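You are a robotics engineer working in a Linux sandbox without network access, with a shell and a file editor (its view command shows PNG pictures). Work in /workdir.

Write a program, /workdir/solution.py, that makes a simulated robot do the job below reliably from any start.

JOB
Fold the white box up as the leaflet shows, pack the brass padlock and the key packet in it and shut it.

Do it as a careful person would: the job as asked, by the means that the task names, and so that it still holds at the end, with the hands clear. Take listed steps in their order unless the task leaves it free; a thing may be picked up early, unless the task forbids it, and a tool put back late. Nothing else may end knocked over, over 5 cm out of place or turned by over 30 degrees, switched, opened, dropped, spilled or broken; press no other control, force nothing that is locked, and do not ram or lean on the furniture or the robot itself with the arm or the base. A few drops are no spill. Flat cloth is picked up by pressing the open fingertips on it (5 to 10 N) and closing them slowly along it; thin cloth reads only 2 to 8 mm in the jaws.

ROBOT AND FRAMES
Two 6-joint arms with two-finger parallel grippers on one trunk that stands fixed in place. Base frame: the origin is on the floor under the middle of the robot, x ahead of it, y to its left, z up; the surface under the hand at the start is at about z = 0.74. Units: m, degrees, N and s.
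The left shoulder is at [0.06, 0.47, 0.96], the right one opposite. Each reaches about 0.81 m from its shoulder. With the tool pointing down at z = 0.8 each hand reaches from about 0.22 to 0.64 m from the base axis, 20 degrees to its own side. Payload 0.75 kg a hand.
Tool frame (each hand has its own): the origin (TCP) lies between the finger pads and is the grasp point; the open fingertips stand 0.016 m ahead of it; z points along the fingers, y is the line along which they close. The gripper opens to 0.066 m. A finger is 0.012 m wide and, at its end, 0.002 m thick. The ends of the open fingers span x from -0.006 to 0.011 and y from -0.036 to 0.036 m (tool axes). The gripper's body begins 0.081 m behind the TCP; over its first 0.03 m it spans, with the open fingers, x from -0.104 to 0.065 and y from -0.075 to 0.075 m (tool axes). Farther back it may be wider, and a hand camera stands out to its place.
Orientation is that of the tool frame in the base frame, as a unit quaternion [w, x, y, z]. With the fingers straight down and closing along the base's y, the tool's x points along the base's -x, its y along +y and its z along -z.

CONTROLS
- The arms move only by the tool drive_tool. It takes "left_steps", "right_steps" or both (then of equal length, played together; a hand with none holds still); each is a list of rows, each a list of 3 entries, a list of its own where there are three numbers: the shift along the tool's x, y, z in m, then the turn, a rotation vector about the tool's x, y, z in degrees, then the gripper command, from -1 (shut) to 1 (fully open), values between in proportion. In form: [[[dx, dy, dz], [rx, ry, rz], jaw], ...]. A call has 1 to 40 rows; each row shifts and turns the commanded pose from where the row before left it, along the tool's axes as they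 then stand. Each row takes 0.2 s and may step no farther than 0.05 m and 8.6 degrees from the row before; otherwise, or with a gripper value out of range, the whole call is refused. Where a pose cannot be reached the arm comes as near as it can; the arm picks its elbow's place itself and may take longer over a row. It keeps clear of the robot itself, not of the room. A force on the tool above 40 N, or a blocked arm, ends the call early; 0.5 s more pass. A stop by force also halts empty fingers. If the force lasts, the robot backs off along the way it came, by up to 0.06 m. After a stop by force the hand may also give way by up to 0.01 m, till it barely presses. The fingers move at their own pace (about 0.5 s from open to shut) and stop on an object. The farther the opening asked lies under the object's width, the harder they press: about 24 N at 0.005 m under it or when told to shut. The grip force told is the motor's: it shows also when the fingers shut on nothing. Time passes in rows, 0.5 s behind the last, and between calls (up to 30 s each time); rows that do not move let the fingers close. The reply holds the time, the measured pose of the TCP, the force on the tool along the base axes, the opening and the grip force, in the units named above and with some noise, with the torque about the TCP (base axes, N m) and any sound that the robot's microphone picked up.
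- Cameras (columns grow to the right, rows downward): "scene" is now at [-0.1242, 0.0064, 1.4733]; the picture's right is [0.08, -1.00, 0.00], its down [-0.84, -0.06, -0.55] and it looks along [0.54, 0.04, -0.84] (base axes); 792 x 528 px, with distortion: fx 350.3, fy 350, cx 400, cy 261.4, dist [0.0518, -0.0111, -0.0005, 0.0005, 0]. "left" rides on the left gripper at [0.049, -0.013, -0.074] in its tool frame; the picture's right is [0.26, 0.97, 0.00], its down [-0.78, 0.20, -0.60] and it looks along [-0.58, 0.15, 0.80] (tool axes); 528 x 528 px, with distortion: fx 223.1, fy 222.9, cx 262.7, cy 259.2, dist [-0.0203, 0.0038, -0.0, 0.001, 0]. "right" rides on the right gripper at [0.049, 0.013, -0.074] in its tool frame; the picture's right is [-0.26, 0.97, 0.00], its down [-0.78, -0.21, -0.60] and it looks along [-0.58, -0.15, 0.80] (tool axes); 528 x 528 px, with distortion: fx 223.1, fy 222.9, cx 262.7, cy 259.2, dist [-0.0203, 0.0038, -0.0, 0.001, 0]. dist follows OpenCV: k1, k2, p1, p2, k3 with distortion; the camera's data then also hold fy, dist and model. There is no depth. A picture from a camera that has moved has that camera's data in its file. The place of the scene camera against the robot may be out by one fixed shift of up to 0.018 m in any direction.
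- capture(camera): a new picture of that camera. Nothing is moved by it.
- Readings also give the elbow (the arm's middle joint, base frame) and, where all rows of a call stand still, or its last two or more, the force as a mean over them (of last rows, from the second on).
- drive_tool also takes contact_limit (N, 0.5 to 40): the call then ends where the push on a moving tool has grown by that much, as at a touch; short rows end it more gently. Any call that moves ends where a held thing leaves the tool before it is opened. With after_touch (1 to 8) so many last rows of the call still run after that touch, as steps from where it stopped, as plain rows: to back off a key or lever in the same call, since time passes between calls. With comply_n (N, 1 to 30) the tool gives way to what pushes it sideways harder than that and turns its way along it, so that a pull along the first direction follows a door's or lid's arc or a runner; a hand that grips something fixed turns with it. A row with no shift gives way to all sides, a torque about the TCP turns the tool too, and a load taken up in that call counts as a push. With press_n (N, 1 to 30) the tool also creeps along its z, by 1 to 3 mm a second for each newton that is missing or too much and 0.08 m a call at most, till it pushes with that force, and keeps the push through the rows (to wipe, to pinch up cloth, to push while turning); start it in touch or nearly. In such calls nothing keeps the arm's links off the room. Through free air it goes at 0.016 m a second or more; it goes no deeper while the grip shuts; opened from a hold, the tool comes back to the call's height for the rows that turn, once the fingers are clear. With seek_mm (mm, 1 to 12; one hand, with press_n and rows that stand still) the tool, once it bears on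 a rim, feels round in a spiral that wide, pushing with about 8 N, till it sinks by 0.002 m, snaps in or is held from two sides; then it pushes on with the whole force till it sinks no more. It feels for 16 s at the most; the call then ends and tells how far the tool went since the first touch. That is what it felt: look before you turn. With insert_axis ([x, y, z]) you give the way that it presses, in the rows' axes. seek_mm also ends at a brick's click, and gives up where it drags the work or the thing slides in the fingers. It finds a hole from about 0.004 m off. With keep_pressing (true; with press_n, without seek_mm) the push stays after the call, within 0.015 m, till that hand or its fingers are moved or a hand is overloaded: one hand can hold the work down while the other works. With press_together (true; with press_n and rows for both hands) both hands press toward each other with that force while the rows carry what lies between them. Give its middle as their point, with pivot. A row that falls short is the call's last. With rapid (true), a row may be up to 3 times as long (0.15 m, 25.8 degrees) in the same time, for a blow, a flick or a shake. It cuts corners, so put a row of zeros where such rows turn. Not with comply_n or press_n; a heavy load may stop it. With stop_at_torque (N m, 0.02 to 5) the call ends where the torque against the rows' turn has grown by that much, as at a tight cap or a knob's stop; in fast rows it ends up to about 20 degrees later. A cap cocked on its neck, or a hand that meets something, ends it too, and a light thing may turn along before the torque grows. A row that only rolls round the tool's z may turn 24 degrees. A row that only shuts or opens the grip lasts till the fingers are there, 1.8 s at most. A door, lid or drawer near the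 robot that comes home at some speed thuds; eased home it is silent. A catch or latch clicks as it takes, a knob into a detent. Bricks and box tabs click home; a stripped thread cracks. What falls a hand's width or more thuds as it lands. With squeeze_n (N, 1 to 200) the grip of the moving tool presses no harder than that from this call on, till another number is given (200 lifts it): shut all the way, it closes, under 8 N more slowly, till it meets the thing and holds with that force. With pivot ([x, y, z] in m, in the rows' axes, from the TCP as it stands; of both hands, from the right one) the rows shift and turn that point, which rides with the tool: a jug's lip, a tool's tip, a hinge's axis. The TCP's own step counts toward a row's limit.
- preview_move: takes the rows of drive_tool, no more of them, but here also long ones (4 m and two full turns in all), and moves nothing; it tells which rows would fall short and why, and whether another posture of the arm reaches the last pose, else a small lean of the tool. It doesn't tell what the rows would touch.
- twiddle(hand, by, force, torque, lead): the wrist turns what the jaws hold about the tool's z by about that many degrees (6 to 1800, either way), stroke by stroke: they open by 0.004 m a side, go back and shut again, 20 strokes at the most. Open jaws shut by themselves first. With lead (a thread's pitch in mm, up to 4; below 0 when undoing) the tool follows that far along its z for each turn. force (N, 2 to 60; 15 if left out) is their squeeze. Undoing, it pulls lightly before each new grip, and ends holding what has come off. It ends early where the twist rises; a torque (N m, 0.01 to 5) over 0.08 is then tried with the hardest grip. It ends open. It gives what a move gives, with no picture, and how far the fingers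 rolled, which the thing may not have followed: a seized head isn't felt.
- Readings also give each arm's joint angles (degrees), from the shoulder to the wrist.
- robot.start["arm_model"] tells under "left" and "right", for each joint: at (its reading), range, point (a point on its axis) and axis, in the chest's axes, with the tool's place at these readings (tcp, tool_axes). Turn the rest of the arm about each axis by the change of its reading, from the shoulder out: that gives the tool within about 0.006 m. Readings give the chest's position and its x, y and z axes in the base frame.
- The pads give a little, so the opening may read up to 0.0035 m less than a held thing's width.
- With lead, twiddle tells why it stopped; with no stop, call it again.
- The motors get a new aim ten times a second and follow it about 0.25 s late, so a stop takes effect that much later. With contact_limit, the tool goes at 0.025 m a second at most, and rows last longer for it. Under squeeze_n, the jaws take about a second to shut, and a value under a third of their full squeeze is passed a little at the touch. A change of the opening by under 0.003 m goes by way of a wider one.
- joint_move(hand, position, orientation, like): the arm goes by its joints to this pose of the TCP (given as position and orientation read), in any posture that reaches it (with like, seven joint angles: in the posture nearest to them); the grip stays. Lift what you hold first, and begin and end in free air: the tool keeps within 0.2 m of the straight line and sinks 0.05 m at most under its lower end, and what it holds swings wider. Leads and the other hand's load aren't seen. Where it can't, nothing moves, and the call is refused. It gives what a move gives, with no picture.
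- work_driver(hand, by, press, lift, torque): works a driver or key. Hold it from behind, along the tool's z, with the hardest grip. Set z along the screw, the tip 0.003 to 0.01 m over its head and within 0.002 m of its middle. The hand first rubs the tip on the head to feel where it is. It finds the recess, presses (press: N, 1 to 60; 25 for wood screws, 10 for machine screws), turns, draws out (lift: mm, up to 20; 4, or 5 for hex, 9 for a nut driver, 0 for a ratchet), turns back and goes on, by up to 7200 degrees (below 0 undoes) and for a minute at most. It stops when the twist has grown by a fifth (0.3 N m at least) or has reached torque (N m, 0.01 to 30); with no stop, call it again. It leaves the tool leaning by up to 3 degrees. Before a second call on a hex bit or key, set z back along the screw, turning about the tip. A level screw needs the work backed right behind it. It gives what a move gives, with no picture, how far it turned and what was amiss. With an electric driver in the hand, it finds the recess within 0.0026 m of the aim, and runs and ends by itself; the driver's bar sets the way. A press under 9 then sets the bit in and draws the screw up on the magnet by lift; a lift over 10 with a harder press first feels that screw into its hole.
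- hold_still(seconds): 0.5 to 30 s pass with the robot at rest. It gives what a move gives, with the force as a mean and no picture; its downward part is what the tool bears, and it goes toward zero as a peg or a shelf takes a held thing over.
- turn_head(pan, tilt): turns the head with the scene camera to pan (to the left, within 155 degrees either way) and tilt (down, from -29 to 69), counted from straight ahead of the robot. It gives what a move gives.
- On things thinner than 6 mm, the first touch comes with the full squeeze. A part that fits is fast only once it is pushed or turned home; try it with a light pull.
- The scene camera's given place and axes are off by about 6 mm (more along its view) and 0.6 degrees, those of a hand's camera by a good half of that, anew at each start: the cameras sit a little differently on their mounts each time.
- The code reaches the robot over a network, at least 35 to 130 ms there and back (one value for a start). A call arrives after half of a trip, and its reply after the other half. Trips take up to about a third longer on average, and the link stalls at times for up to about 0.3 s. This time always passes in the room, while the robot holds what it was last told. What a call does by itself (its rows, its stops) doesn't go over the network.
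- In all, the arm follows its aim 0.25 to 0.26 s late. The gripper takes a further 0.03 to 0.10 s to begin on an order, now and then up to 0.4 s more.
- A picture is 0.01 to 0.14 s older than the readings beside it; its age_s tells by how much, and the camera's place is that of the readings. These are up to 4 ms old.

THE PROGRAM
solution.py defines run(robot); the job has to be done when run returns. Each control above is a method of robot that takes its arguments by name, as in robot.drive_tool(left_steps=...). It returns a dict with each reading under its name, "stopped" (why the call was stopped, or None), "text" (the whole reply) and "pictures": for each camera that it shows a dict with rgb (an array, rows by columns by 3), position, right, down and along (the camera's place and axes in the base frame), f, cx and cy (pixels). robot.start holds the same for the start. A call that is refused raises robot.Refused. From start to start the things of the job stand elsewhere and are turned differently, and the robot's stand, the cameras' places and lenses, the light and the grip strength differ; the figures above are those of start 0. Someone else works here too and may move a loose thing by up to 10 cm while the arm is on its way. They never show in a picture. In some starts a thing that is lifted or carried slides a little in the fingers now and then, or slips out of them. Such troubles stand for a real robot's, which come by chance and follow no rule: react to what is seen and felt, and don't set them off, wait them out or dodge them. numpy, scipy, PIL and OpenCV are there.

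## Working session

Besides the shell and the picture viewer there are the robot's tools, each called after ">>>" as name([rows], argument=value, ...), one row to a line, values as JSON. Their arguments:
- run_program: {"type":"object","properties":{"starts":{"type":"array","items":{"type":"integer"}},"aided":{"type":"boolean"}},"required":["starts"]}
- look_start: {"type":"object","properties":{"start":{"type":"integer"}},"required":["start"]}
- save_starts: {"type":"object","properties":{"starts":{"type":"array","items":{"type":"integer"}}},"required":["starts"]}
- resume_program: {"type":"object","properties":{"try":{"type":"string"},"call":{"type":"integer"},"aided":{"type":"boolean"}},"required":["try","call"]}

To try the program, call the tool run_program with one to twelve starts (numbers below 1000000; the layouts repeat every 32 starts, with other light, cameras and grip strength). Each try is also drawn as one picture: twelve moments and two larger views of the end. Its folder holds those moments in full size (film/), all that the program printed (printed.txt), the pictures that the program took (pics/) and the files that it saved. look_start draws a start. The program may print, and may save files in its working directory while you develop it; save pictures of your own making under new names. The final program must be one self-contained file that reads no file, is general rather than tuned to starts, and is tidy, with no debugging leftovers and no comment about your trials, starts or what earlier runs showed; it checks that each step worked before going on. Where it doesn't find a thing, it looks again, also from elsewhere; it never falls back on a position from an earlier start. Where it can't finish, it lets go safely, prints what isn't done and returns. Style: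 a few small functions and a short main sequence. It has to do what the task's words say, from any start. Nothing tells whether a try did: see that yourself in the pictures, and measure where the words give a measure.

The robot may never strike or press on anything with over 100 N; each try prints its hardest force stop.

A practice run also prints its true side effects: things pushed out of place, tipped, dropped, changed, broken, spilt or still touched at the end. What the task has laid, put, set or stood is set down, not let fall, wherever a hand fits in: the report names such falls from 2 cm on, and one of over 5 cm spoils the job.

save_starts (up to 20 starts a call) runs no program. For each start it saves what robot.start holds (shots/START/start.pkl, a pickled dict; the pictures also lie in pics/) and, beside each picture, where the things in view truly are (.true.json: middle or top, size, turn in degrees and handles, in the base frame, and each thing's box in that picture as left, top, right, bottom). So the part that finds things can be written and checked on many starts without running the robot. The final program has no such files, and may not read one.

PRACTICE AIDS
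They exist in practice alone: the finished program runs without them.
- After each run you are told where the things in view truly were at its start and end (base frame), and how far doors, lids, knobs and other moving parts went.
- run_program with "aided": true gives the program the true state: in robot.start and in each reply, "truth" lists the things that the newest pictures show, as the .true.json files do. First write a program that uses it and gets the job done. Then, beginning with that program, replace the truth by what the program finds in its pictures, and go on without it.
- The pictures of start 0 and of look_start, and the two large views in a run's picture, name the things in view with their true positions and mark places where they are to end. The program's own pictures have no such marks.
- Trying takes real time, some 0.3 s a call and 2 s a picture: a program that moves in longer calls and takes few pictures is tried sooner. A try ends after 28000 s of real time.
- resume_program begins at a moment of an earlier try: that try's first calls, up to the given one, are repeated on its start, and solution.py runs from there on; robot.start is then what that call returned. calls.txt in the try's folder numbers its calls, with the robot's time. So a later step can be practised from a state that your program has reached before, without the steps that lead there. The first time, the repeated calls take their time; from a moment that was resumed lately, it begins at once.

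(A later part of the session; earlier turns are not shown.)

View /workdir/shots/3/pics/000_right.png

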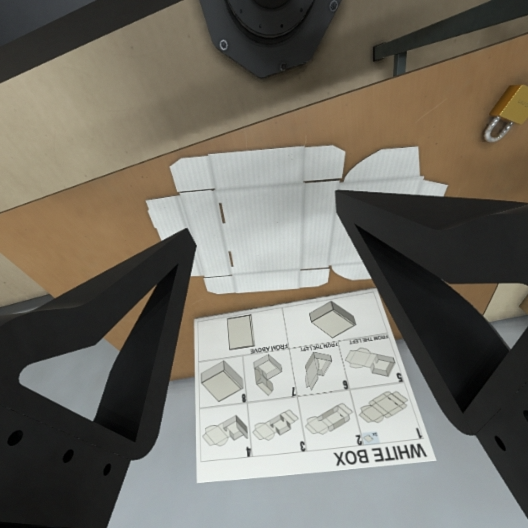

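```bash
cd /workdir; cat > solution.py <<'EOF'
import numpy as np, cv2
from scipy.spatial.transform import Rotation as Rot

DOWN = np.diag([-1., 1., -1.])
def q2R(q): return Rot.from_quat([q[1], q[2], q[3], q[0]]).as_matrix()
def rot(ax, deg): return Rot.from_rotvec(np.radians(deg) * np.array(ax, float)).as_matrix()

class Arm:
    def __init__(s, robot, name):
        s.robot, s.name = robot, name
        s.p = np.array(robot.start[name + '_position']); s.R = q2R(robot.start[name + '_orientation']); s.jaw = 1
    def go(s, p, R, jaw=None, **kw):
        if jaw is not None: s.jaw = jaw
        p = np.array(p, float)
        rv = Rot.from_matrix(s.R.T @ R).as_rotvec()
        n = int(max(1, np.ceil(np.linalg.norm(p - s.p) / 0.03), np.ceil(np.degrees(np.linalg.norm(rv)) / 7)))
        rows = []
        Rc = s.R.copy()
        for i in range(n):
            rows.append([(Rc.T @ (p - s.p) / n).tolist(), np.degrees(rv / n).tolist(), s.jaw])
            Rc = Rc @ Rot.from_rotvec(rv / n).as_matrix()
        r = s.robot.drive_tool(**{s.name + '_steps': rows}, **kw)
        s.p, s.R = p, R
        m = np.array(r[s.name + '_position']); Rm = q2R(r[s.name + '_orientation'])
        print(s.name, 'cmd', p.round(4), 'err', (m - p).round(4), np.degrees(Rot.from_matrix(Rm @ R.T).as_rotvec()).round(2), r['stopped'], r[s.name + '_contact_force'], list(r['pictures']) if 'pictures' in r else None)
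        return r

def run(robot):
    print(robot.start.get('truth'))
    L, R = Arm(robot, 'left'), Arm(robot, 'right')
    r = L.go([0.3, 0.35, 1.05], DOWN)
    print(r['text'])
    print({k: v for k, v in r.items() if k not in ('pictures', 'text')})
    R.go([0.3, -0.4, 1.05], DOWN)
    r = robot.capture(camera='scene')
    print({k: v for k, v in r.items() if k not in ('pictures',)})
    for p, t in [([0.50, -0.10, 1.0], -20), ([0.56, -0.04, 0.97], -25), ([0.56, -0.16, 0.97], -25), ([0.58, -0.1, 0.9], -30), ([0.58, -0.18, 0.9], -30), ([0.58, -0.02, 0.9], -30)]:
        R.go(p, rot([0, 1, 0], t) @ DOWN)
        robot.capture(camera='right')
    for p, t in [([0.42, -0.10, 0.95], 25), ([0.42, -0.0, 0.87], 25), ([0.42, -0.2, 0.87], 25)]:
        R.go(p, rot([0, 1, 0], t) @ DOWN)
        robot.capture(camera='right')
    robot.capture(camera='scene')
EOF
```

```text
(no output)
```

>>> run_program(starts=[0], aided=true)

```text
start 0: the program ran to its end; ended at 21 s after 22 calls; force stops 0; side effects: none; picture: runs/004_start0/film.png
truly, at the start (base frame, m): white box middle [0.467, -0.076, 0.741], turned -168.0 degrees; brass padlock middle [0.394, 0.212, 0.748], turned 123.0 degrees; white box inside top [0.467, -0.077, 0.743], turned -168.0 degrees; key packet middle [0.564, 0.228, 0.748], turned -92.0 degrees; white box inner wall middle [0.434, 0.079, 0.741], turned to -0.0 degrees (shut 90.0, open 0.0); white box wall top middle [0.44, 0.05, 0.741], turned to -0.0 degrees (shut 90.0, open 0.0); white box right side middle [0.356, -0.099, 0.741], turned to -0.0 degrees (shut 90.0, open 0.0); white box right front ear middle [0.336, -0.004, 0.741], turned to -0.0 degrees (shut 90.0, open 0.0); white box front wall middle [0.447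, 0.021, 0.741], turned to -0.0 degrees (shut 90.0, open 0.0); white box right back ear middle [0.377, -0.194, 0.741], turned to 0.0 degrees (shut 90.0, open 0.0); white box left front ear middle [0.557, 0.043, 0.741], turned to -0.0 degrees (shut 90.0, open 0.0); white box back wall middle [0.487, -0.172, 0.741], turned to -0.0 degrees (shut 90.0, open 0.0); white box right lid wing middle [0.407, -0.287, 0.741], turned to 0.0 degrees (shut 90.0, open 0.0); white box lid middle [0.507, -0.263, 0.741], turned to 0.0 degrees (shut 90.0, open 0.0); white box left side middle [0.578, -0.052, 0.741], turned to -0.0 degrees (shut 90.0, open 0.0)
truly, at the end (base frame, m): white box middle [0.467, -0.076, 0.741], turned -168.0 degrees; brass padlock middle [0.394, 0.212, 0.748], turned 123.0 degrees; white box inside top [0.467, -0.077, 0.743], turned -168.0 degrees; key packet middle [0.564, 0.228, 0.748], turned -92.0 degrees; white box right lid wing middle [0.407, -0.287, 0.741], turned to 0.0 degrees (shut 90.0, open 0.0); white box right back ear middle [0.377, -0.194, 0.741], turned to 0.0 degrees (shut 90.0, open 0.0); white box lid middle [0.507, -0.263, 0.741], turned to 0.0 degrees (shut 90.0, open 0.0); white box back wall middle [0.487, -0.172, 0.741], turned to -0.0 degrees (shut 90.0, open 0.0); white box lid flap middle [0.525, -0.349, 0.741], turned to 0.0 degrees (shut 90.0, open 0.0); white box right side middle [0.356, -0.099, 0.741], turned to -0.0 degrees (shut 90.0, open 0.0); white box left lid wing middle [0.607, -0.245, 0.741], turned to 0.0 degrees (shut 90.0, open 0.0); white box left back ear middle [0.598, -0.148, 0.741], turned to 0.0 degrees (shut 90.0, open 0.0); white box right front ear middle [0.336, -0.004, 0.741], turned to -0.0 degrees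 (shut 90.0, open 0.0); white box left side middle [0.578, -0.052, 0.741], turned to -0.0 degrees (shut 90.0, open 0.0); white box front wall middle [0.447, 0.021, 0.741], turned to -0.0 degrees (shut 90.0, open 0.0); white box wall top middle [0.44, 0.05, 0.741], turned to -0.0 degrees (shut 90.0, open 0.0)
truly, parts that move: white box inner wall turns from 90 (shut) to 0 (open) degrees: -0 at the start, -0 to -0 on the way, -0 at the end; white box wall top turns from 90 (shut) to 0 (open) degrees: -0 at the start, -0 to -0 on the way, -0 at the end; white box right side turns from 90 (shut) to 0 (open) degrees: -0 at the start, -0 to -0 on the way, -0 at the end; white box right front ear turns from 90 (shut) to 0 (open) degrees: -0 at the start, -0 to -0 on the way, -0 at the end; white box front wall turns from 90 (shut) to 0 (open) degrees: -0 at the start, -0 to -0 on the way, -0 at the end; white box right back ear turns from 90 (shut) to 0 (open) degrees: 0 at the start, 0 to 0 on the way, 0 at the end; white box left front ear turns from 90 (shut) to 0 (open) degrees: -0 at the start, -0 to -0 on the way, -0 at the end; white box back wall turns from 90 (shut) to 0 (open) degrees: -0 at the start, -0 to -0 on the way, -0 at the end
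1], 'now': 0.0, 'shut_open': [90.0, 0.0]}, {'name': 'white box right back ear', 'centre': [0.377, -0.194, 0.741], 'handles': [[0.385, -0.216, 0.741]], 'moves': 'turns', 'axis': [-0.98, -0.21, 0.0], 'pivot': [0.37, -0.166, 0.741], 'now': 0.0, 'shut_open': [90.0, 0.0]}, {'name': 'white box lid flap', 'centre': [0.525, -0.349, 0.741], 'handles': [[0.528, -0.364, 0.741]], 'moves': 'turns', 'axis': [-0.98, -0.21, 0.0], 'pivot': [0.52, -0.328, 0.741], 'now': 0.0, 'shut_open': [90.0, 0.0]}, {'name': 'lever key', 'centre': [0.366, 0.627, 0.781], 'size': [0.006, 0.026, 0.076], 'yaw': -90.0, 'tilt': 2, 'foot_top_z': [0.743, 0.819]}, {'name': 'white box lid', 'centre': [0.507, -0.263, 0.741], 'moves': 'turns', 'axis': [-0.98, -0.21, 0.0], 'pivot': [0.493, -0.197, 0.741], 'now': 0.0, 'shut_open': [90.0, 0.0]}, {'name': 'cover screw', 'centre': [0.363, 0.657, 0.765], 'size': [0.009, 0.009, 0.016], 'yaw': 90.0, 'tilt': 0, 'foot_top_z': [0.757, 0.773]}, {'name': 'white box back wall', 'centre': [0.487, -0.172, 0.741], 'moves': 'turns', 'axis': [-0.98, -0.21, 0.0], 'pivot': [0.482, -0.146, 0.741], 'now': -0.0, 'shut_open': [90.0, 0.0]}, {'name': 'white box inner wall', 'centre': [0.434, 0.079, 0.741], 'handles': [[0.43, 0.096, 0.741]], 'moves': 'turns', 'axis': [0.98, 0.21, 0.0], 'pivot': [0.44, 0.053, 0.741], 'now': -0.0, 'shut_open': [90.0, 0.0]}, {'name': 'white box right side', 'centre': [0.356, -0.099, 0.741], 'moves': 'turns', 'axis': [-0.21, 0.98, 0.0], 'pivot': [0.382, -0.093, 0.741], 'now': -0.0, 'shut_open': [90.0, 0.0]}]}
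right cmd [ 0.5 -0.1  1. ] err [-0.0024 -0.0006 -0.0003] [0.23 0.42 0.04] None [-12.2, -12.6, -5.3] []
right cmd [ 0.56 -0.04  0.97] err [-0.0235 -0.023   0.0137] [0.78 1.93 0.17] None [-9.7, -11.2, -3.1] []
right cmd [ 0.56 -0.16  0.97] err [-0.0217 -0.022   0.0014] [-0.17  2.85 -0.27] None [13.8, 10.4, 1.5] []
right cmd [ 0.58 -0.1   0.9 ] err [-0.029  -0.0236  0.0098] [ 0.14  2.59 -0.08] None [-11.0, -10.3, -0.2] []
right cmd [ 0.58 -0.18  0.9 ] err [-0.026  -0.0218 -0.0024] [-0.38  3.18 -0.34] None [13.7, 9.2, -3.0] []
right cmd [ 0.58 -0.02  0.9 ] err [-0.0274 -0.0224  0.0077] [-0.17  2.34  0.19] None [-12.9, -14.3, -1.3] []
right cmd [ 0.42 -0.1   0.95] err [-0.0216 -0.0206  0.004 ] [-0.5   2.41 -0.12] None [17.8, 14.1, 0.6] []
right cmd [ 0.42 -0.    0.87] err [-0.0253 -0.0606  0.047 ] [ 0.29  1.82 -0.3 ] None [-9.5, -9.8, -0.2] []
right cmd [ 0.42 -0.2   0.87] err [-0.0266 -0.0599  0.0386] [ 0.04  3.02 -0.36] None [14.8, 6.3, -2.4] []
```

```bash
cd /workdir; ls runs/004_start0 runs/004_start0/pics; cat runs/004_start0/calls.txt | cut -c1-200; cut -c1-1800 runs/004_start0/printed.txt | tail -n +2 | head -50
```

```text
runs/004_start0:
calls.txt
film
film.png
pics
printed.txt
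solution.py

runs/004_start0/pics:
000_left.json
000_left.png
000_right.json
000_right.png
000_scene.json
000_scene.png
003_scene.json
003_scene.png
005_right.json
005_right.png
007_right.json
007_right.png
010_right.json
010_right.png
012_right.json
012_right.png
014_right.json
014_right.png
016_right.json
016_right.png
019_right.json
019_right.png
021_right.json
021_right.png
023_right.json
023_right.png
024_scene.json
024_scene.png
1 1.6 s drive_tool
2 4.4 s drive_tool
3 4.5 s capture
4 7.7 s drive_tool
5 7.8 s capture
6 9.0 s drive_tool
7 9.0 s capture
8 10.6 s drive_tool
9 10.6 s capture
10 12.0 s drive_tool
11 12.1 s capture
12 13.3 s drive_tool
13 13.3 s capture
14 15.2 s drive_tool
15 15.2 s capture
16 17.4 s drive_tool
17 17.5 s capture
18 18.9 s drive_tool
19 18.9 s capture
20 21.0 s drive_tool
21 21.1 s capture
22 21.1 s capture
left cmd [0.3  0.35 1.05] err [ 0.0023 -0.0027 -0.001 ] [-0.23  0.    0.11] None [7.0, -3.5, 1.0] []
t: 1.6
left_position: [0.3023, 0.3473, 1.049]
left_orientation: [0.0, -0.001, 1.0, -0.002]
left_contact_force: [7.0, -3.5, 1.0]
left_torque: [-0.16, -0.31, 0.02]
left_opening: 0.0661
left_finger_force: 0.1
left_joint angles: [26.7, -16.6, 0.0, 109.6, 0.2, 86.9, 26.8]
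left_elbow: [0.0359, 0.4852, 1.2645]
right_position: [0.2765, -0.0809, 1.0756]
right_orientation: [-0.003, -0.002, 1.0, -0.006]
right_contact_force: [-1.7, -4.1, -3.2]
right_torque: [0.13, -0.16, 0.0]
right_opening: 0.0662
right_finger_force: 0.1
right_joint angles: [60.9, 18.6, 0.0, 61.7, 0.0, 100.4, 60.7]
right_elbow: [0.1363, -0.3353, 1.224]
left joints allow a turn about the tool's z of: [200.0, -140.0]
chest position: [-0.0, 0.0002, 0.96]
chest axes: [[1.0, 0.0, 0.0], [0.0, 1.0, 0.0], [0.0, 0.0, 1.0]]
head pan, tilt: [4.4, 56.9]
{'stopped': None, 't': 1.6, 'left_position': [0.3023, 0.3473, 1.049], 'left_orientation': [0.0, -0.001, 1.0, -0.002], 'left_contact_force': [7.0, -3.5, 1.0], 'left_torque': [-0.16, -0.31, 0.02], 'left_opening': 0.0661, 'left_finger_force': 0.1, 'left_joint angles': [26.7, -16.6, 0.0, 109.6, 0.2, 86.9, 26.8], 'left_elbow': [0.0359, 0.4852, 1.2645], 'right_position': [0.2765, -0.0809, 1.0756], 'right_orientation': [-0.003, -0.002, 1.0, -0.006], 'right_contact_force': [-1.7, -4.1, -3.2], 'right_torque': [0.13, -0.16, 0.0], 'right_opening': 0.0662, 'right_finger_force': 0.1, 'right_joint angles': [60.9, 18.6, 0.0, 61.7, 0.0, 100.4, 60.7], 'right_elbow': [0.1363, -0.3353, 1.224], "left joints allow a turn about the tool's z of": [200.0, -140.0], 'chest position': [-0.0, 0.0002, 0.96], 'chest axes': [[1.0, 0.0, 0.0], [0.0, 1.0, 0.0], [0.0, 0.0, 1.0]], 'head pan, tilt': [4.4, 56.9], 'truth': [{'name': 'white box', 'centre': [0.467, -0.076, 0.741], 'size': [0.173, 0.143, 0.003], 'yaw': -168.0, 'tilt': 0, 'foot_top_z': [0.74, 0.743]}, {'name': 'brass padlock', 'centre': [0.394, 0.212, 0.748], 'size': [0.04, 0.064, 0.017], 'yaw': 123.0, 'tilt': 0, 'foot_top_z': [0.74, 0.757]}, {'name': 'white box inside', 'top': [0.467, -0.077, 0.743], 'size': [0.146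, 0.106], 'yaw': -168.0}, {'name': 'key packet', 'centre': [0.564, 0.228, 0.748], 'size': [0.07, 0.044, 0.017], 'yaw': -92.0, 'tilt': 0, 'foot_top_z': [0.74, 0.757]}, {'name': 'white box right side', 'centre': [0.356, -0.099, 0.741], 'moves': 'turns', 'axis': [-0.21, 0.98, 0.0], 'pivot': [0.382, -0.093, 0.741], 'now': -0.0, 'shut_open': [90.0, 0.0]}, {'name': 'white box right front ear', 'centre': [0.336, -0.004, 0.741], 'handles': [[0.336, 0.019, 0.741]], 'moves': 'turns', 'axis': [0.98, 0.21, 0.0], 'pivot': [0.341, -0.032, 0.741], '
right cmd [ 0.3  -0.4   1.05] err [ 0.     -0.0007 -0.0016] [ 0.23  0.46 -0.11] None [8.4, 2.1, 3.6] []
{'stopped': None, 'text': 'taken', 'taken': '', 'truth': [{'name': 'white box', 'centre': [0.467, -0.076, 0.741], 'size': [0.173, 0.143, 0.003], 'yaw': -168.0, 'tilt': 0, 'foot_top_z': [0.74, 0.743]}, {'name': 'brass padlock', 'centre': [0.394, 0.212, 0.748], 'size': [0.04, 0.064, 0.017], 'yaw': 123.0, 'tilt': 0, 'foot_top_z': [0.74, 0.757]}, {'name': 'white box inside', 'top': [0.467, -0.077, 0.743], 'size': [0.146, 0.106], 'yaw': -168.0}, {'name': 'key packet', 'centre': [0.564, 0.228, 0.748], 'size': [0.07, 0.044, 0.017], 'yaw': -92.0, 'tilt': 0, 'foot_top_z': [0.74, 0.757]}, {'name': 'white box right lid wing', 'centre': [0.407, -0.287, 0.741], 'handles': [[0.393, -0.303, 0.741]], 'moves': 'turns', 'axis': [-0.21, 0.98, 0.0], 'pivot': [0.426, -0.28, 0.741], 'now': 0.0, 'shut_open': [90.0, 0.0]}, {'name': 'white box right back ear', 'centre': [0.377, -0.194, 0.741], 'handles': [[0.385, -0.216, 0.741]], 'moves': 'turns', 'axis': [-0.98, -0.21, 0.0], 'pivot': [0.37, -0.166, 0.741], 'now': 0.0, 'shut_open': [90.0, 0.0]}, {'name': 'white box lid flap', 'centre': [0.525, -0.349, 0.741], 'handles': [[0.528, -0.364, 0.741]], 'moves': 'turns',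 'axis': [-0.98, -0.21, 0.0], 'pivot': [0.52, -0.328, 0.741], 'now': 0.0, 'shut_open': [90.0, 0.0]}, {'name': 'lever key', 'centre': [0.366, 0.627, 0.781], 'size': [0.006, 0.026, 0.076], 'yaw': -90.0, 'tilt': 2, 'foot_top_z': [0.743, 0.819]}, {'name': 'white box lid', 'centre': [0.507, -0.263, 0.741], 'moves': 'turns', 'axis': [-0.98, -0.21, 0.0], 'pivot': [0.493, -0.197, 0.741], 'now': 0.0, 'shut_open': [90.0, 0.0]}, {'name': 'cover screw', 'centre': [0.363, 0.657, 0.765], 'size': [0.009, 0.009, 0.016], 'yaw': 90.0, 'tilt': 0, 'foot_top_z': [0.757, 0.773]}, {'name': 'white box back wall', 'centre': [0.487, -0.172, 0.741], 'moves': 'tur
right cmd [ 0.5 -0.1  1. ] err [-0.0024 -0.0006 -0.0003] [0.23 0.42 0.04] None [-12.2, -12.6, -5.3] []
right cmd [ 0.56 -0.04  0.97] err [-0.0235 -0.023   0.0137] [0.78 1.93 0.17] None [-9.7, -11.2, -3.1] []
right cmd [ 0.56 -0.16  0.97] err [-0.0217 -0.022   0.0014] [-0.17  2.85 -0.27] None [13.8, 10.4, 1.5] []
right cmd [ 0.58 -0.1   0.9 ] err [-0.029  -0.0236  0.0098] [ 0.14  2.59 -0.08] None [-11.0, -10.3, -0.2] []
right cmd [ 0.58 -0.18  0.9 ] err [-0.026  -0.0218 -0.0024] [-0.38  3.18 -0.34] None [13.7, 9.2, -3.0] []
right cmd [ 0.58 -0.02  0.9 ] err [-0.0274 -0.0224  0.0077] [-0.17  2.34  0.19] None [-12.9, -14.3, -1.3] []
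right cmd [ 0.42 -0.1   0.95] err [-0.0216 -0.0206  0.004 ] [-0.5   2.41 -0.12] None [17.8, 14.1, 0.6] []
right cmd [ 0.42 -0.    0.87] err [-0.0253 -0.0606  0.047 ] [ 0.29  1.82 -0.3 ] None [-9.5, -9.8, -0.2] []
right cmd [ 0.42 -0.2   0.87] err [-0.0266 -0.0599  0.0386] [ 0.04  3.02 -0.36] None [14.8, 6.3, -2.4] []
```

View /workdir/runs/004_start0/film.png

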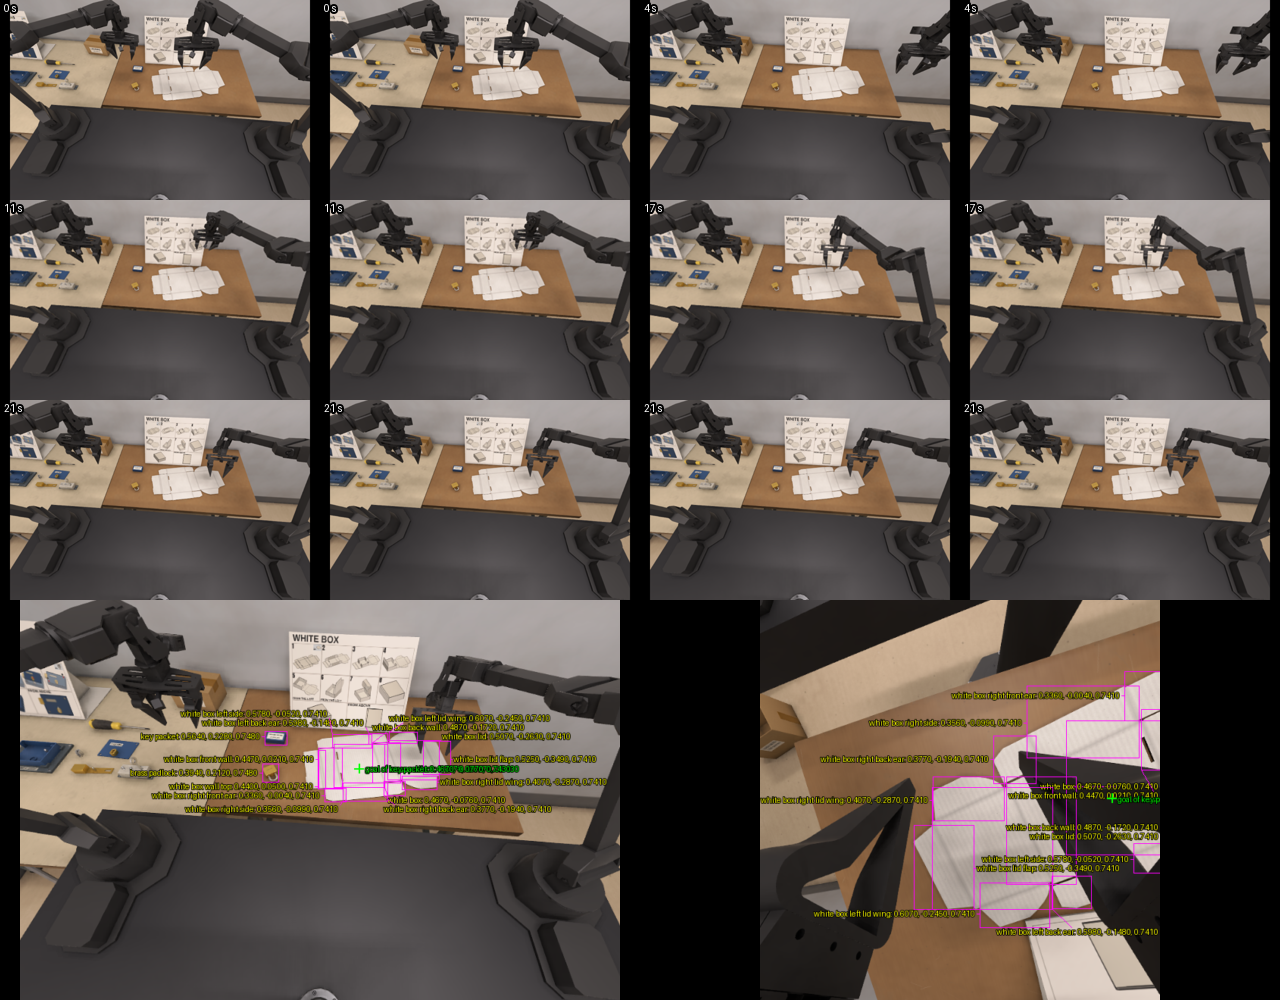

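```bash
cd /workdir; python3 -c "
import cv2, numpy as np
ims=[cv2.rotate(cv2.imread(f'runs/004_start0/pics/{n:03d}_right.png'),cv2.ROTATE_180) for n in (5,7,10,12,14,16)]
cv2.imwrite('tmp/a.png',np.vstack([np.hstack(ims[:3]),np.hstack(ims[3:])]))
ims=[cv2.rotate(cv2.imread(f'runs/004_start0/pics/{n:03d}_right.png'),cv2.ROTATE_180) for n in (19,21,23)]
cv2.imwrite('tmp/b.png',np.hstack(ims))
"
```

```text
(no output)
```

View /workdir/tmp/a.png

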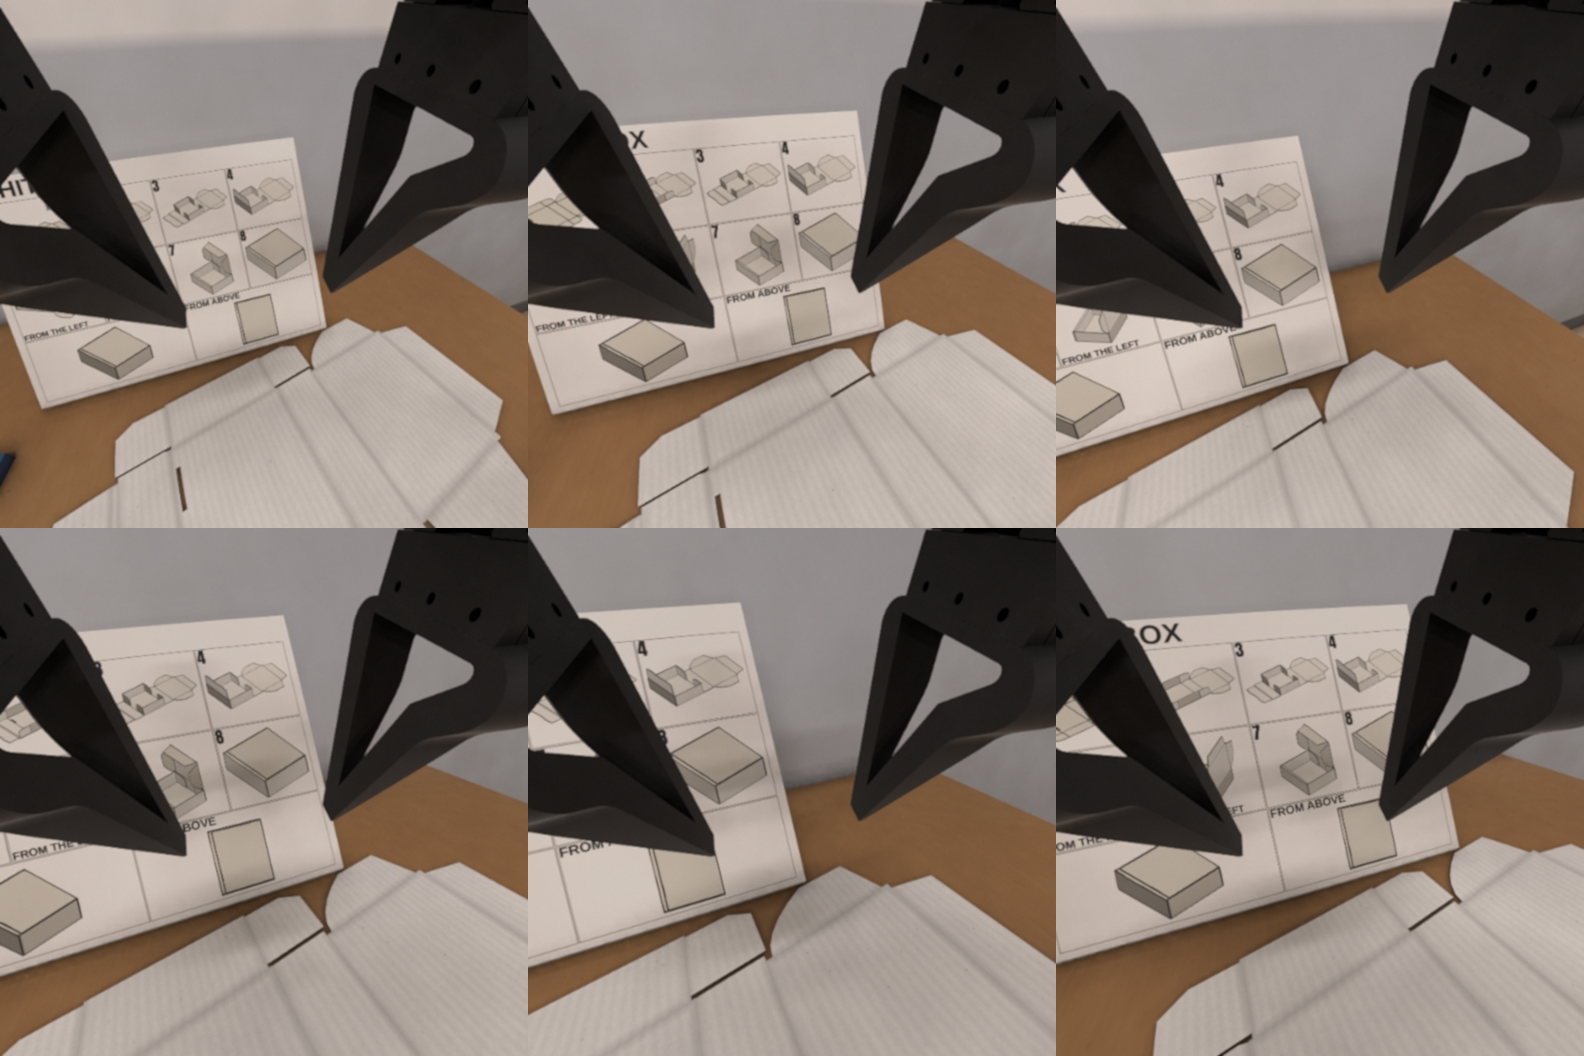

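View /workdir/tmp/b.png

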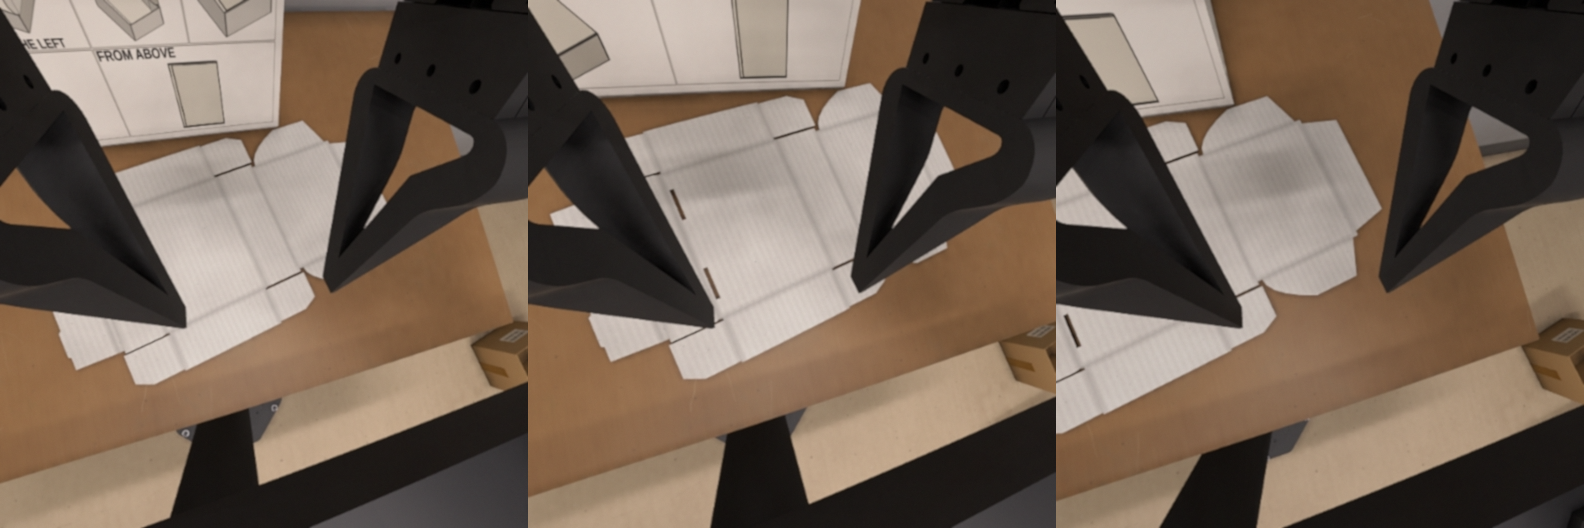

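```bash
cd /workdir; pip list 2>/dev/null | head -40; cat > tmp/geo.py <<'EOF'
import json, numpy as np, collections
acc=collections.defaultdict(list)
for s in range(32):
    T={}
    for c in ['scene','left','right']:
        for t in json.load(open(f'shots/{s}/pics/000_{c}.true.json'))['things']:
            T[t['name']]=t
    b=T['white box']; c=np.array(b['centre'][:2]); a=np.radians(b['yaw'])
    # refine yaw by far parts
    if 'white box lid' in T and 'white box inner wall' in T:
        d=np.array(T['white box lid']['centre'][:2])-np.array(T['white box inner wall']['centre'][:2]); a=np.arctan2(d[1],d[0])-np.pi/2
    R=np.array([[np.cos(a),np.sin(a)],[-np.sin(a),np.cos(a)]])
    for n,t in T.items():
        if 'white box ' in n:
            for k in ('centre','pivot','handles','top'):
                if k in t:
                    p=np.array(t[k]).reshape(-1)
                    acc[n,k].append(np.r_[R@(p[:2]-c),p[2]])
for k in sorted(acc):
    v=np.array(acc[k])*1000; print(k,len(v),v.mean(0).round(1),v.std(0).round(1))
EOF
python3 tmp/geo.py
cat > tmp/top.py <<'EOF'
import pickle, numpy as np, cv2, json
def proj(c,P):
    d=P-c['position']; X=np.stack([d@c['right'],d@c['down'],d@c['along']],-1)
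    x,y=X[...,0]/X[...,2],X[...,1]/X[...,2]; k1,k2,p1,p2,k3=c['dist']; r=x*x+y*y; f=1+k1*r+k2*r*r+k3*r**3
    return np.stack([c['f']*(x*f+2*p1*x*y+p2*(r+2*x*x))+c['cx'],c['fy']*(y*f+p1*(r+2*y*y)+2*p2*x*y)+c['cy']],-1)
ims=[]
for s in range(32):
    d=pickle.load(open(f'shots/{s}/start.pkl','rb')); c=d['pictures']['scene']
    xs=np.arange(0.9,0.1,-0.004); ys=np.arange(0.5,-0.7,-0.004)
    P=np.stack(list(np.meshgrid(xs,ys,indexing='ij'))+[np.full((len(xs),len(ys)),0.74)],-1)
    uv=proj(c,P).astype(np.float32)
    im=cv2.remap(c['rgb'][...,::-1].copy(),uv[...,0],uv[...,1],cv2.INTER_LINEAR)
    for sy in (0.47,-0.47): cv2.circle(im,(int((0.5-sy)/0.004),int((0.9-0.06)/0.004)),int(0.58/0.004),(0,255,0),1)
    cv2.putText(im,str(s),(5,20),0,0.7,(0,255,255),2); ims.append(im)
ims+= [ims[0]*0]*4
cv2.imwrite('tmp/a.png',np.vstack([np.hstack(ims[i*6:i*6+6]) for i in range(6)]))
EOF
python3 tmp/top.py
```

```text
('white box back wall', 'centre') 32 [-1.00e-01  9.82e+01  7.41e+02] [0.6 0.3 0. ]
('white box back wall', 'pivot') 32 [-2.00e-01  7.15e+01  7.41e+02] [0.4 0.4 0. ]
('white box front wall', 'centre') 30 [ -0.  -98.4 741. ] [0.4 0.4 0. ]
('white box front wall', 'pivot') 30 [-1.00e-01 -7.17e+01  7.41e+02] [0.3 0.4 0. ]
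('white box inner wall', 'centre') 28 [-2.000e-01 -1.577e+02  7.410e+02] [0.3 0.4 0. ]
('white box inner wall', 'handles') 28 [  -0.  -175.8  741. ] [0.5 0.4 0. ]
('white box inner wall', 'pivot') 28 [-1.000e-01 -1.315e+02  7.410e+02] [0.4 0.4 0. ]
('white box inside', 'top') 32 [-1.00e-01  1.50e+00  7.43e+02] [0.4 0.5 0. ]
('white box left back ear', 'centre') 29 [-113.2   97.4  741. ] [0.4 0.5 0. ]
('white box left back ear', 'handles') 29 [-102.6  120.   741. ] [0.6 0.6 0. ]
('white box left back ear', 'pivot') 29 [-113.8   68.1  741. ] [0.5 0.5 0. ]
('white box left front ear', 'centre') 20 [-113.2  -97.8  741. ] [0.3 0.4 0. ]
('white box left front ear', 'handles') 20 [-102.6 -120.3  741. ] [0.3 0.4 0. ]
('white box left front ear', 'pivot') 20 [-113.8  -68.4  741. ] [0.4 0.4 0. ]
('white box left lid wing', 'centre') 14 [-101.8  194.4  741. ] [0.7 0.5 0. ]
('white box left lid wing', 'handles') 14 [-118.9  207.1  741. ] [0.5 0.5 0. ]
('white box left lid wing', 'pivot') 14 [-81.7 191.3 741. ] [0.5 0.5 0. ]
('white box left side', 'centre') 31 [-1.133e+02 -1.000e-01  7.410e+02] [0.4 0.5 0. ]
('white box left side', 'pivot') 31 [-86.7   0.  741. ] [0.4 0.5 0. ]
('white box lid', 'centre') 32 [-2.000e-01  1.912e+02  7.410e+02] [0.5 0.3 0. ]
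('white box lid', 'pivot') 32 [-1.000e-01  1.244e+02  7.410e+02] [0.5 0.5 0. ]
('white box lid flap', 'centre') 7 [2.000e-01 2.795e+02 7.410e+02] [0.6 0.6 0. ]
('white box lid flap', 'handles') 7 [ -0.  294.7 741. ] [1.  0.3 0. ]
('white box lid flap', 'pivot') 7 [  0.  257.5 741. ] [0.8 0.3 0. ]
('white box right back ear', 'centre') 29 [112.9  97.5 741. ] [0.5 0.4 0. ]
('white box right back ear', 'handles') 29 [108.7 120.2 741. ] [0.5 0.4 0. ]
('white box right back ear', 'pivot') 29 [113.6  68.2 741. ] [0.5 0.4 0. ]
('white box right front ear', 'centre') 26 [112.9 -97.5 741. ] [0.4 0.5 0. ]
('white box right front ear', 'handles') 26 [ 108.6 -120.1  741. ] [0.4 0.5 0. ]
('white box right front ear', 'pivot') 26 [113.6 -68.2 741. ] [0.4 0.5 0. ]
('white box right lid wing', 'centre') 26 [102.  194.4 741. ] [0.5 0.4 0. ]
('white box right lid wing', 'handles') 26 [119.  207.1 741. ] [0.6 0.5 0. ]
('white box right lid wing', 'pivot') 26 [ 82.  191.4 741. ] [0.5 0.4 0. ]
('white box right side', 'centre') 31 [ 1.13e+02 -1.00e-01  7.41e+02] [0.4 0.4 0. ]
('white box right side', 'pivot') 31 [ 8.63e+01 -1.00e-01  7.41e+02] [0.4 0.4 0. ]
('white box wall top', 'centre') 30 [-1.000e-01 -1.283e+02  7.410e+02] [0.5 0.4 0. ]
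('white box wall top', 'pivot') 30 [  -0.  -124.7  741. ] [0.4 0.3 0. ]
```

View /workdir/tmp/a.png

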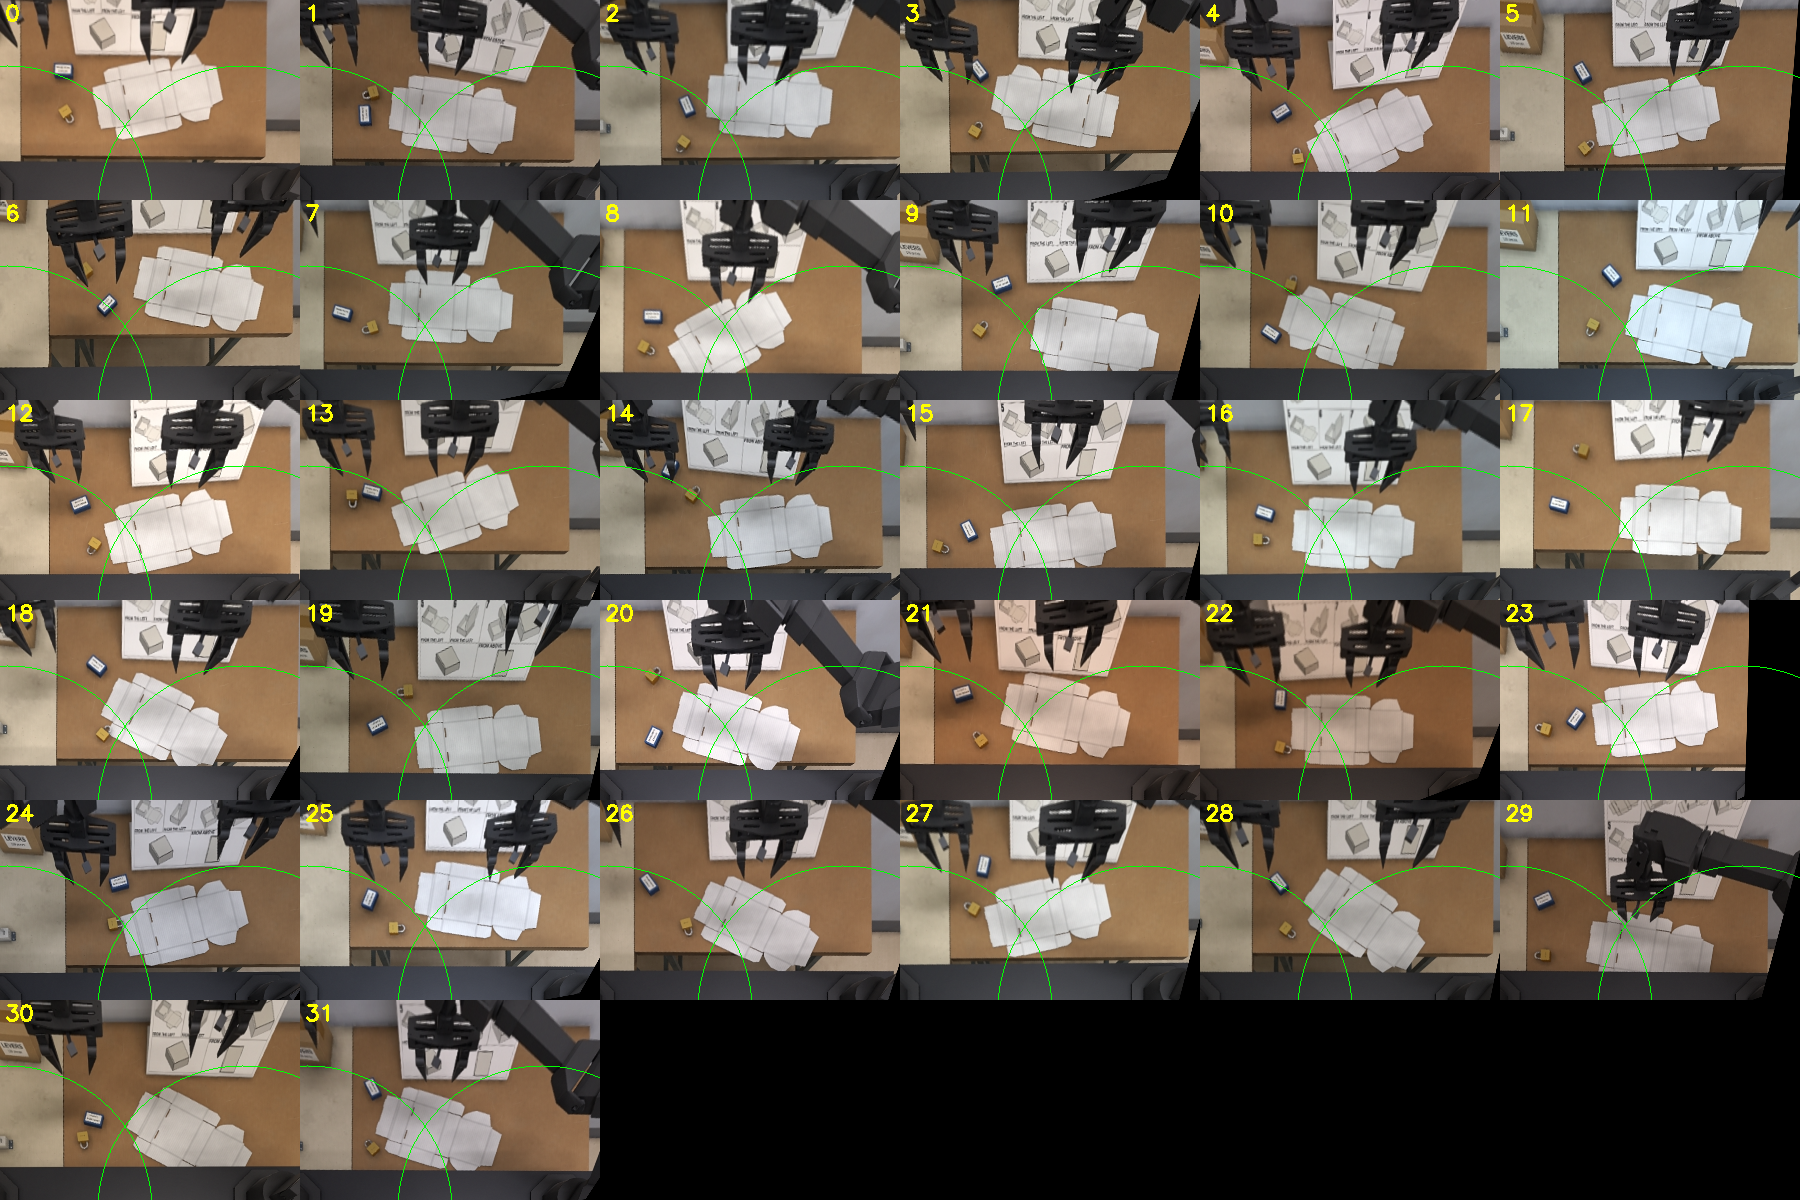

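```bash
cd /workdir; mkdir -p dev; cat > dev/lib0.py <<'EOF'
import numpy as np, cv2, pickle
from scipy.spatial.transform import Rotation as Rot
np.set_printoptions(suppress=True, linewidth=200)
DOWN = np.diag([-1., 1., -1.])
def q2R(q): return Rot.from_quat([q[1], q[2], q[3], q[0]]).as_matrix()
def rot(ax, deg): return Rot.from_rotvec(np.radians(deg) * np.array(ax, float)).as_matrix()
def unit(v): v = np.array(v, float); return v / np.linalg.norm(v)
def frame(z, y):
    z = unit(z); y = unit(np.array(y, float) - z * np.dot(y, z)); return np.column_stack([np.cross(y, z), y, z])
def lean(az, tilt, roll=0):
    """fingers point down, leaning by tilt toward azimuth az; roll about the fingers"""
    return rot([0, 0, 1], az) @ rot([0, 1, 0], -tilt) @ DOWN @ rot([0, 0, 1], roll)
SHORT = {'white box ' + k: v for k, v in {'right side': 'R', 'left side': 'L', 'right front ear': 'rf', 'left front ear': 'lf', 'right back ear': 'rb', 'left back ear': 'lb', 'front wall': 'F', 'wall top': 'T', 'inner wall': 'I', 'back wall': 'B', 'lid': 'lid', 'right lid wing': 'rw', 'left lid wing': 'lw', 'lid flap': 'flap'}.items()}
def tru(r):
    T = {t['name']: t for t in r.get('truth', [])}
    s = ''
    if 'white box' in T:
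        b = T['white box']; s = 'box %s %s t%s ' % (b['centre'], b['yaw'], b['tilt'])
    return s + ' '.join('%s=%.0f' % (v, T[k]['now']) for k, v in SHORT.items() if k in T and abs(T[k]['now']) > 0.5)
LOG = []
class Arm:
    def __init__(s, robot, name):
        s.robot, s.name = robot, name
        s.p = np.array(robot.start[name + '_position']); s.R = q2R(robot.start[name + '_orientation']); s.jaw = 1 if robot.start[name + '_opening'] > 0.06 else -1
    def rows(s, p, R, step=0.03, turn=7):
        p = np.array(p, float)
        rv = Rot.from_matrix(s.R.T @ R).as_rotvec()
        n = int(max(1, np.ceil(np.linalg.norm(p - s.p) / step), np.ceil(np.degrees(np.linalg.norm(rv)) / turn)))
        rows = []
        Rc = s.R.copy()
        for i in range(n):
            rows.append([(Rc.T @ (p - s.p) / n).tolist(), np.degrees(rv / n).tolist(), s.jaw])
            Rc = Rc @ Rot.from_rotvec(rv / n).as_matrix()
        s.p, s.R = p, R
        return rows
    def go(s, p=None, R=None, jaw=None, step=0.03, quiet=False, **kw):
        if jaw is not None: s.jaw = jaw
        rows = s.rows(s.p if p is None else p, s.R if R is None else R, step)
        for i in range(0, len(rows), 40):
            r = s.robot.drive_tool(**{s.name + '_steps': rows[i:i + 40]}, **kw)
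        s.m = np.array(r[s.name + '_position']); s.Rm = q2R(r[s.name + '_orientation'])
        extra = [l for l in r['text'].split('\n') if not l.startswith(('t:', 'left_', 'right_', 'chest', 'head pan', 'left joints', 'right joints'))]
        if not quiet or extra:
            print(s.name[0], (s.p * 1000).round().astype(int), 'err', ((s.m - s.p) * 1000).round(1), np.degrees(Rot.from_matrix(s.Rm @ s.R.T).as_rotvec()).round(1), r[s.name + '_contact_force'], tru(r), *extra)
        s.last = r
        return r
    def snap(s, cam=None):
        r = s.robot.capture(camera=cam or s.name)
        LOG.append(dict(cam=cam or s.name, pic=r['pictures'][cam or s.name], state={k: v for k, v in s.last.items() if k != 'pictures'}, truth=r.get('truth')))
        return r
def dump(): pickle.dump(LOG, open('log.pkl', 'wb'))
EOF
cat > dev/e1.py <<'EOF'
def run(robot):
    L, R = Arm(robot, 'left'), Arm(robot, 'right')
    L.go([0.3, 0.35, 1.0], lean(0, 0), -1)
    R.go([0.3, -0.35, 1.0], lean(0, 0), -1)
    R.snap('scene')
    for p, az, t in [([0.40, -0.10, 0.90], 45, 0), ([0.40, -0.22, 0.86], 45, 0), ([0.46, -0.22, 0.84], 0, -15), ([0.44, -0.05, 0.84], 45, 10), ([0.37, -0.05, 0.80], 45, 10), ([0.37, -0.08, 0.85], 90, 0), ([0.37, -0.08, 0.85], 45, 45)]:
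        R.go(p, lean(az, t)); R.snap()
    R.go([0.37, -0.08, 0.79], lean(45, 0))
    R.snap()
    for z in np.arange(0.770, 0.735, -0.003):
        R.go([0.37, -0.08, z])
    R.snap()
    R.go(); R.go(); print(robot.hold_still(seconds=2)['right_position'])
    for z in np.arange(0.740, 0.775, 0.005):
        R.go([0.37, -0.08, z])
    R.go([0.37, -0.08, 0.9])
    R.go([0.3, -0.35, 1.0], lean(0, 0), -1)
    for p, az, t in [([0.40, 0.05, 0.90], -45, 0), ([0.40, 0.02, 0.83], -45, 0), ([0.37, -0.0, 0.85], -90, 0),  ([0.37, -0.05, 0.85], -45, 45)]:
        L.go(p, lean(az, t)); L.snap()
    L.go([0.45, 0.05, 0.9], lean(-30, 70)); L.snap()
    L.go([0.50, 0.05, 0.92], lean(-20, 90)); L.snap()
    L.go([0.48, 0.08, 0.97], lean(-20, 90)); L.snap()
    L.go([0.70, 0.05, 0.97], lean(-20, 90), 1) if 0 else 0
    dump()
EOF
cat dev/lib0.py dev/e1.py > solution.py
```

```text
(no output)
```

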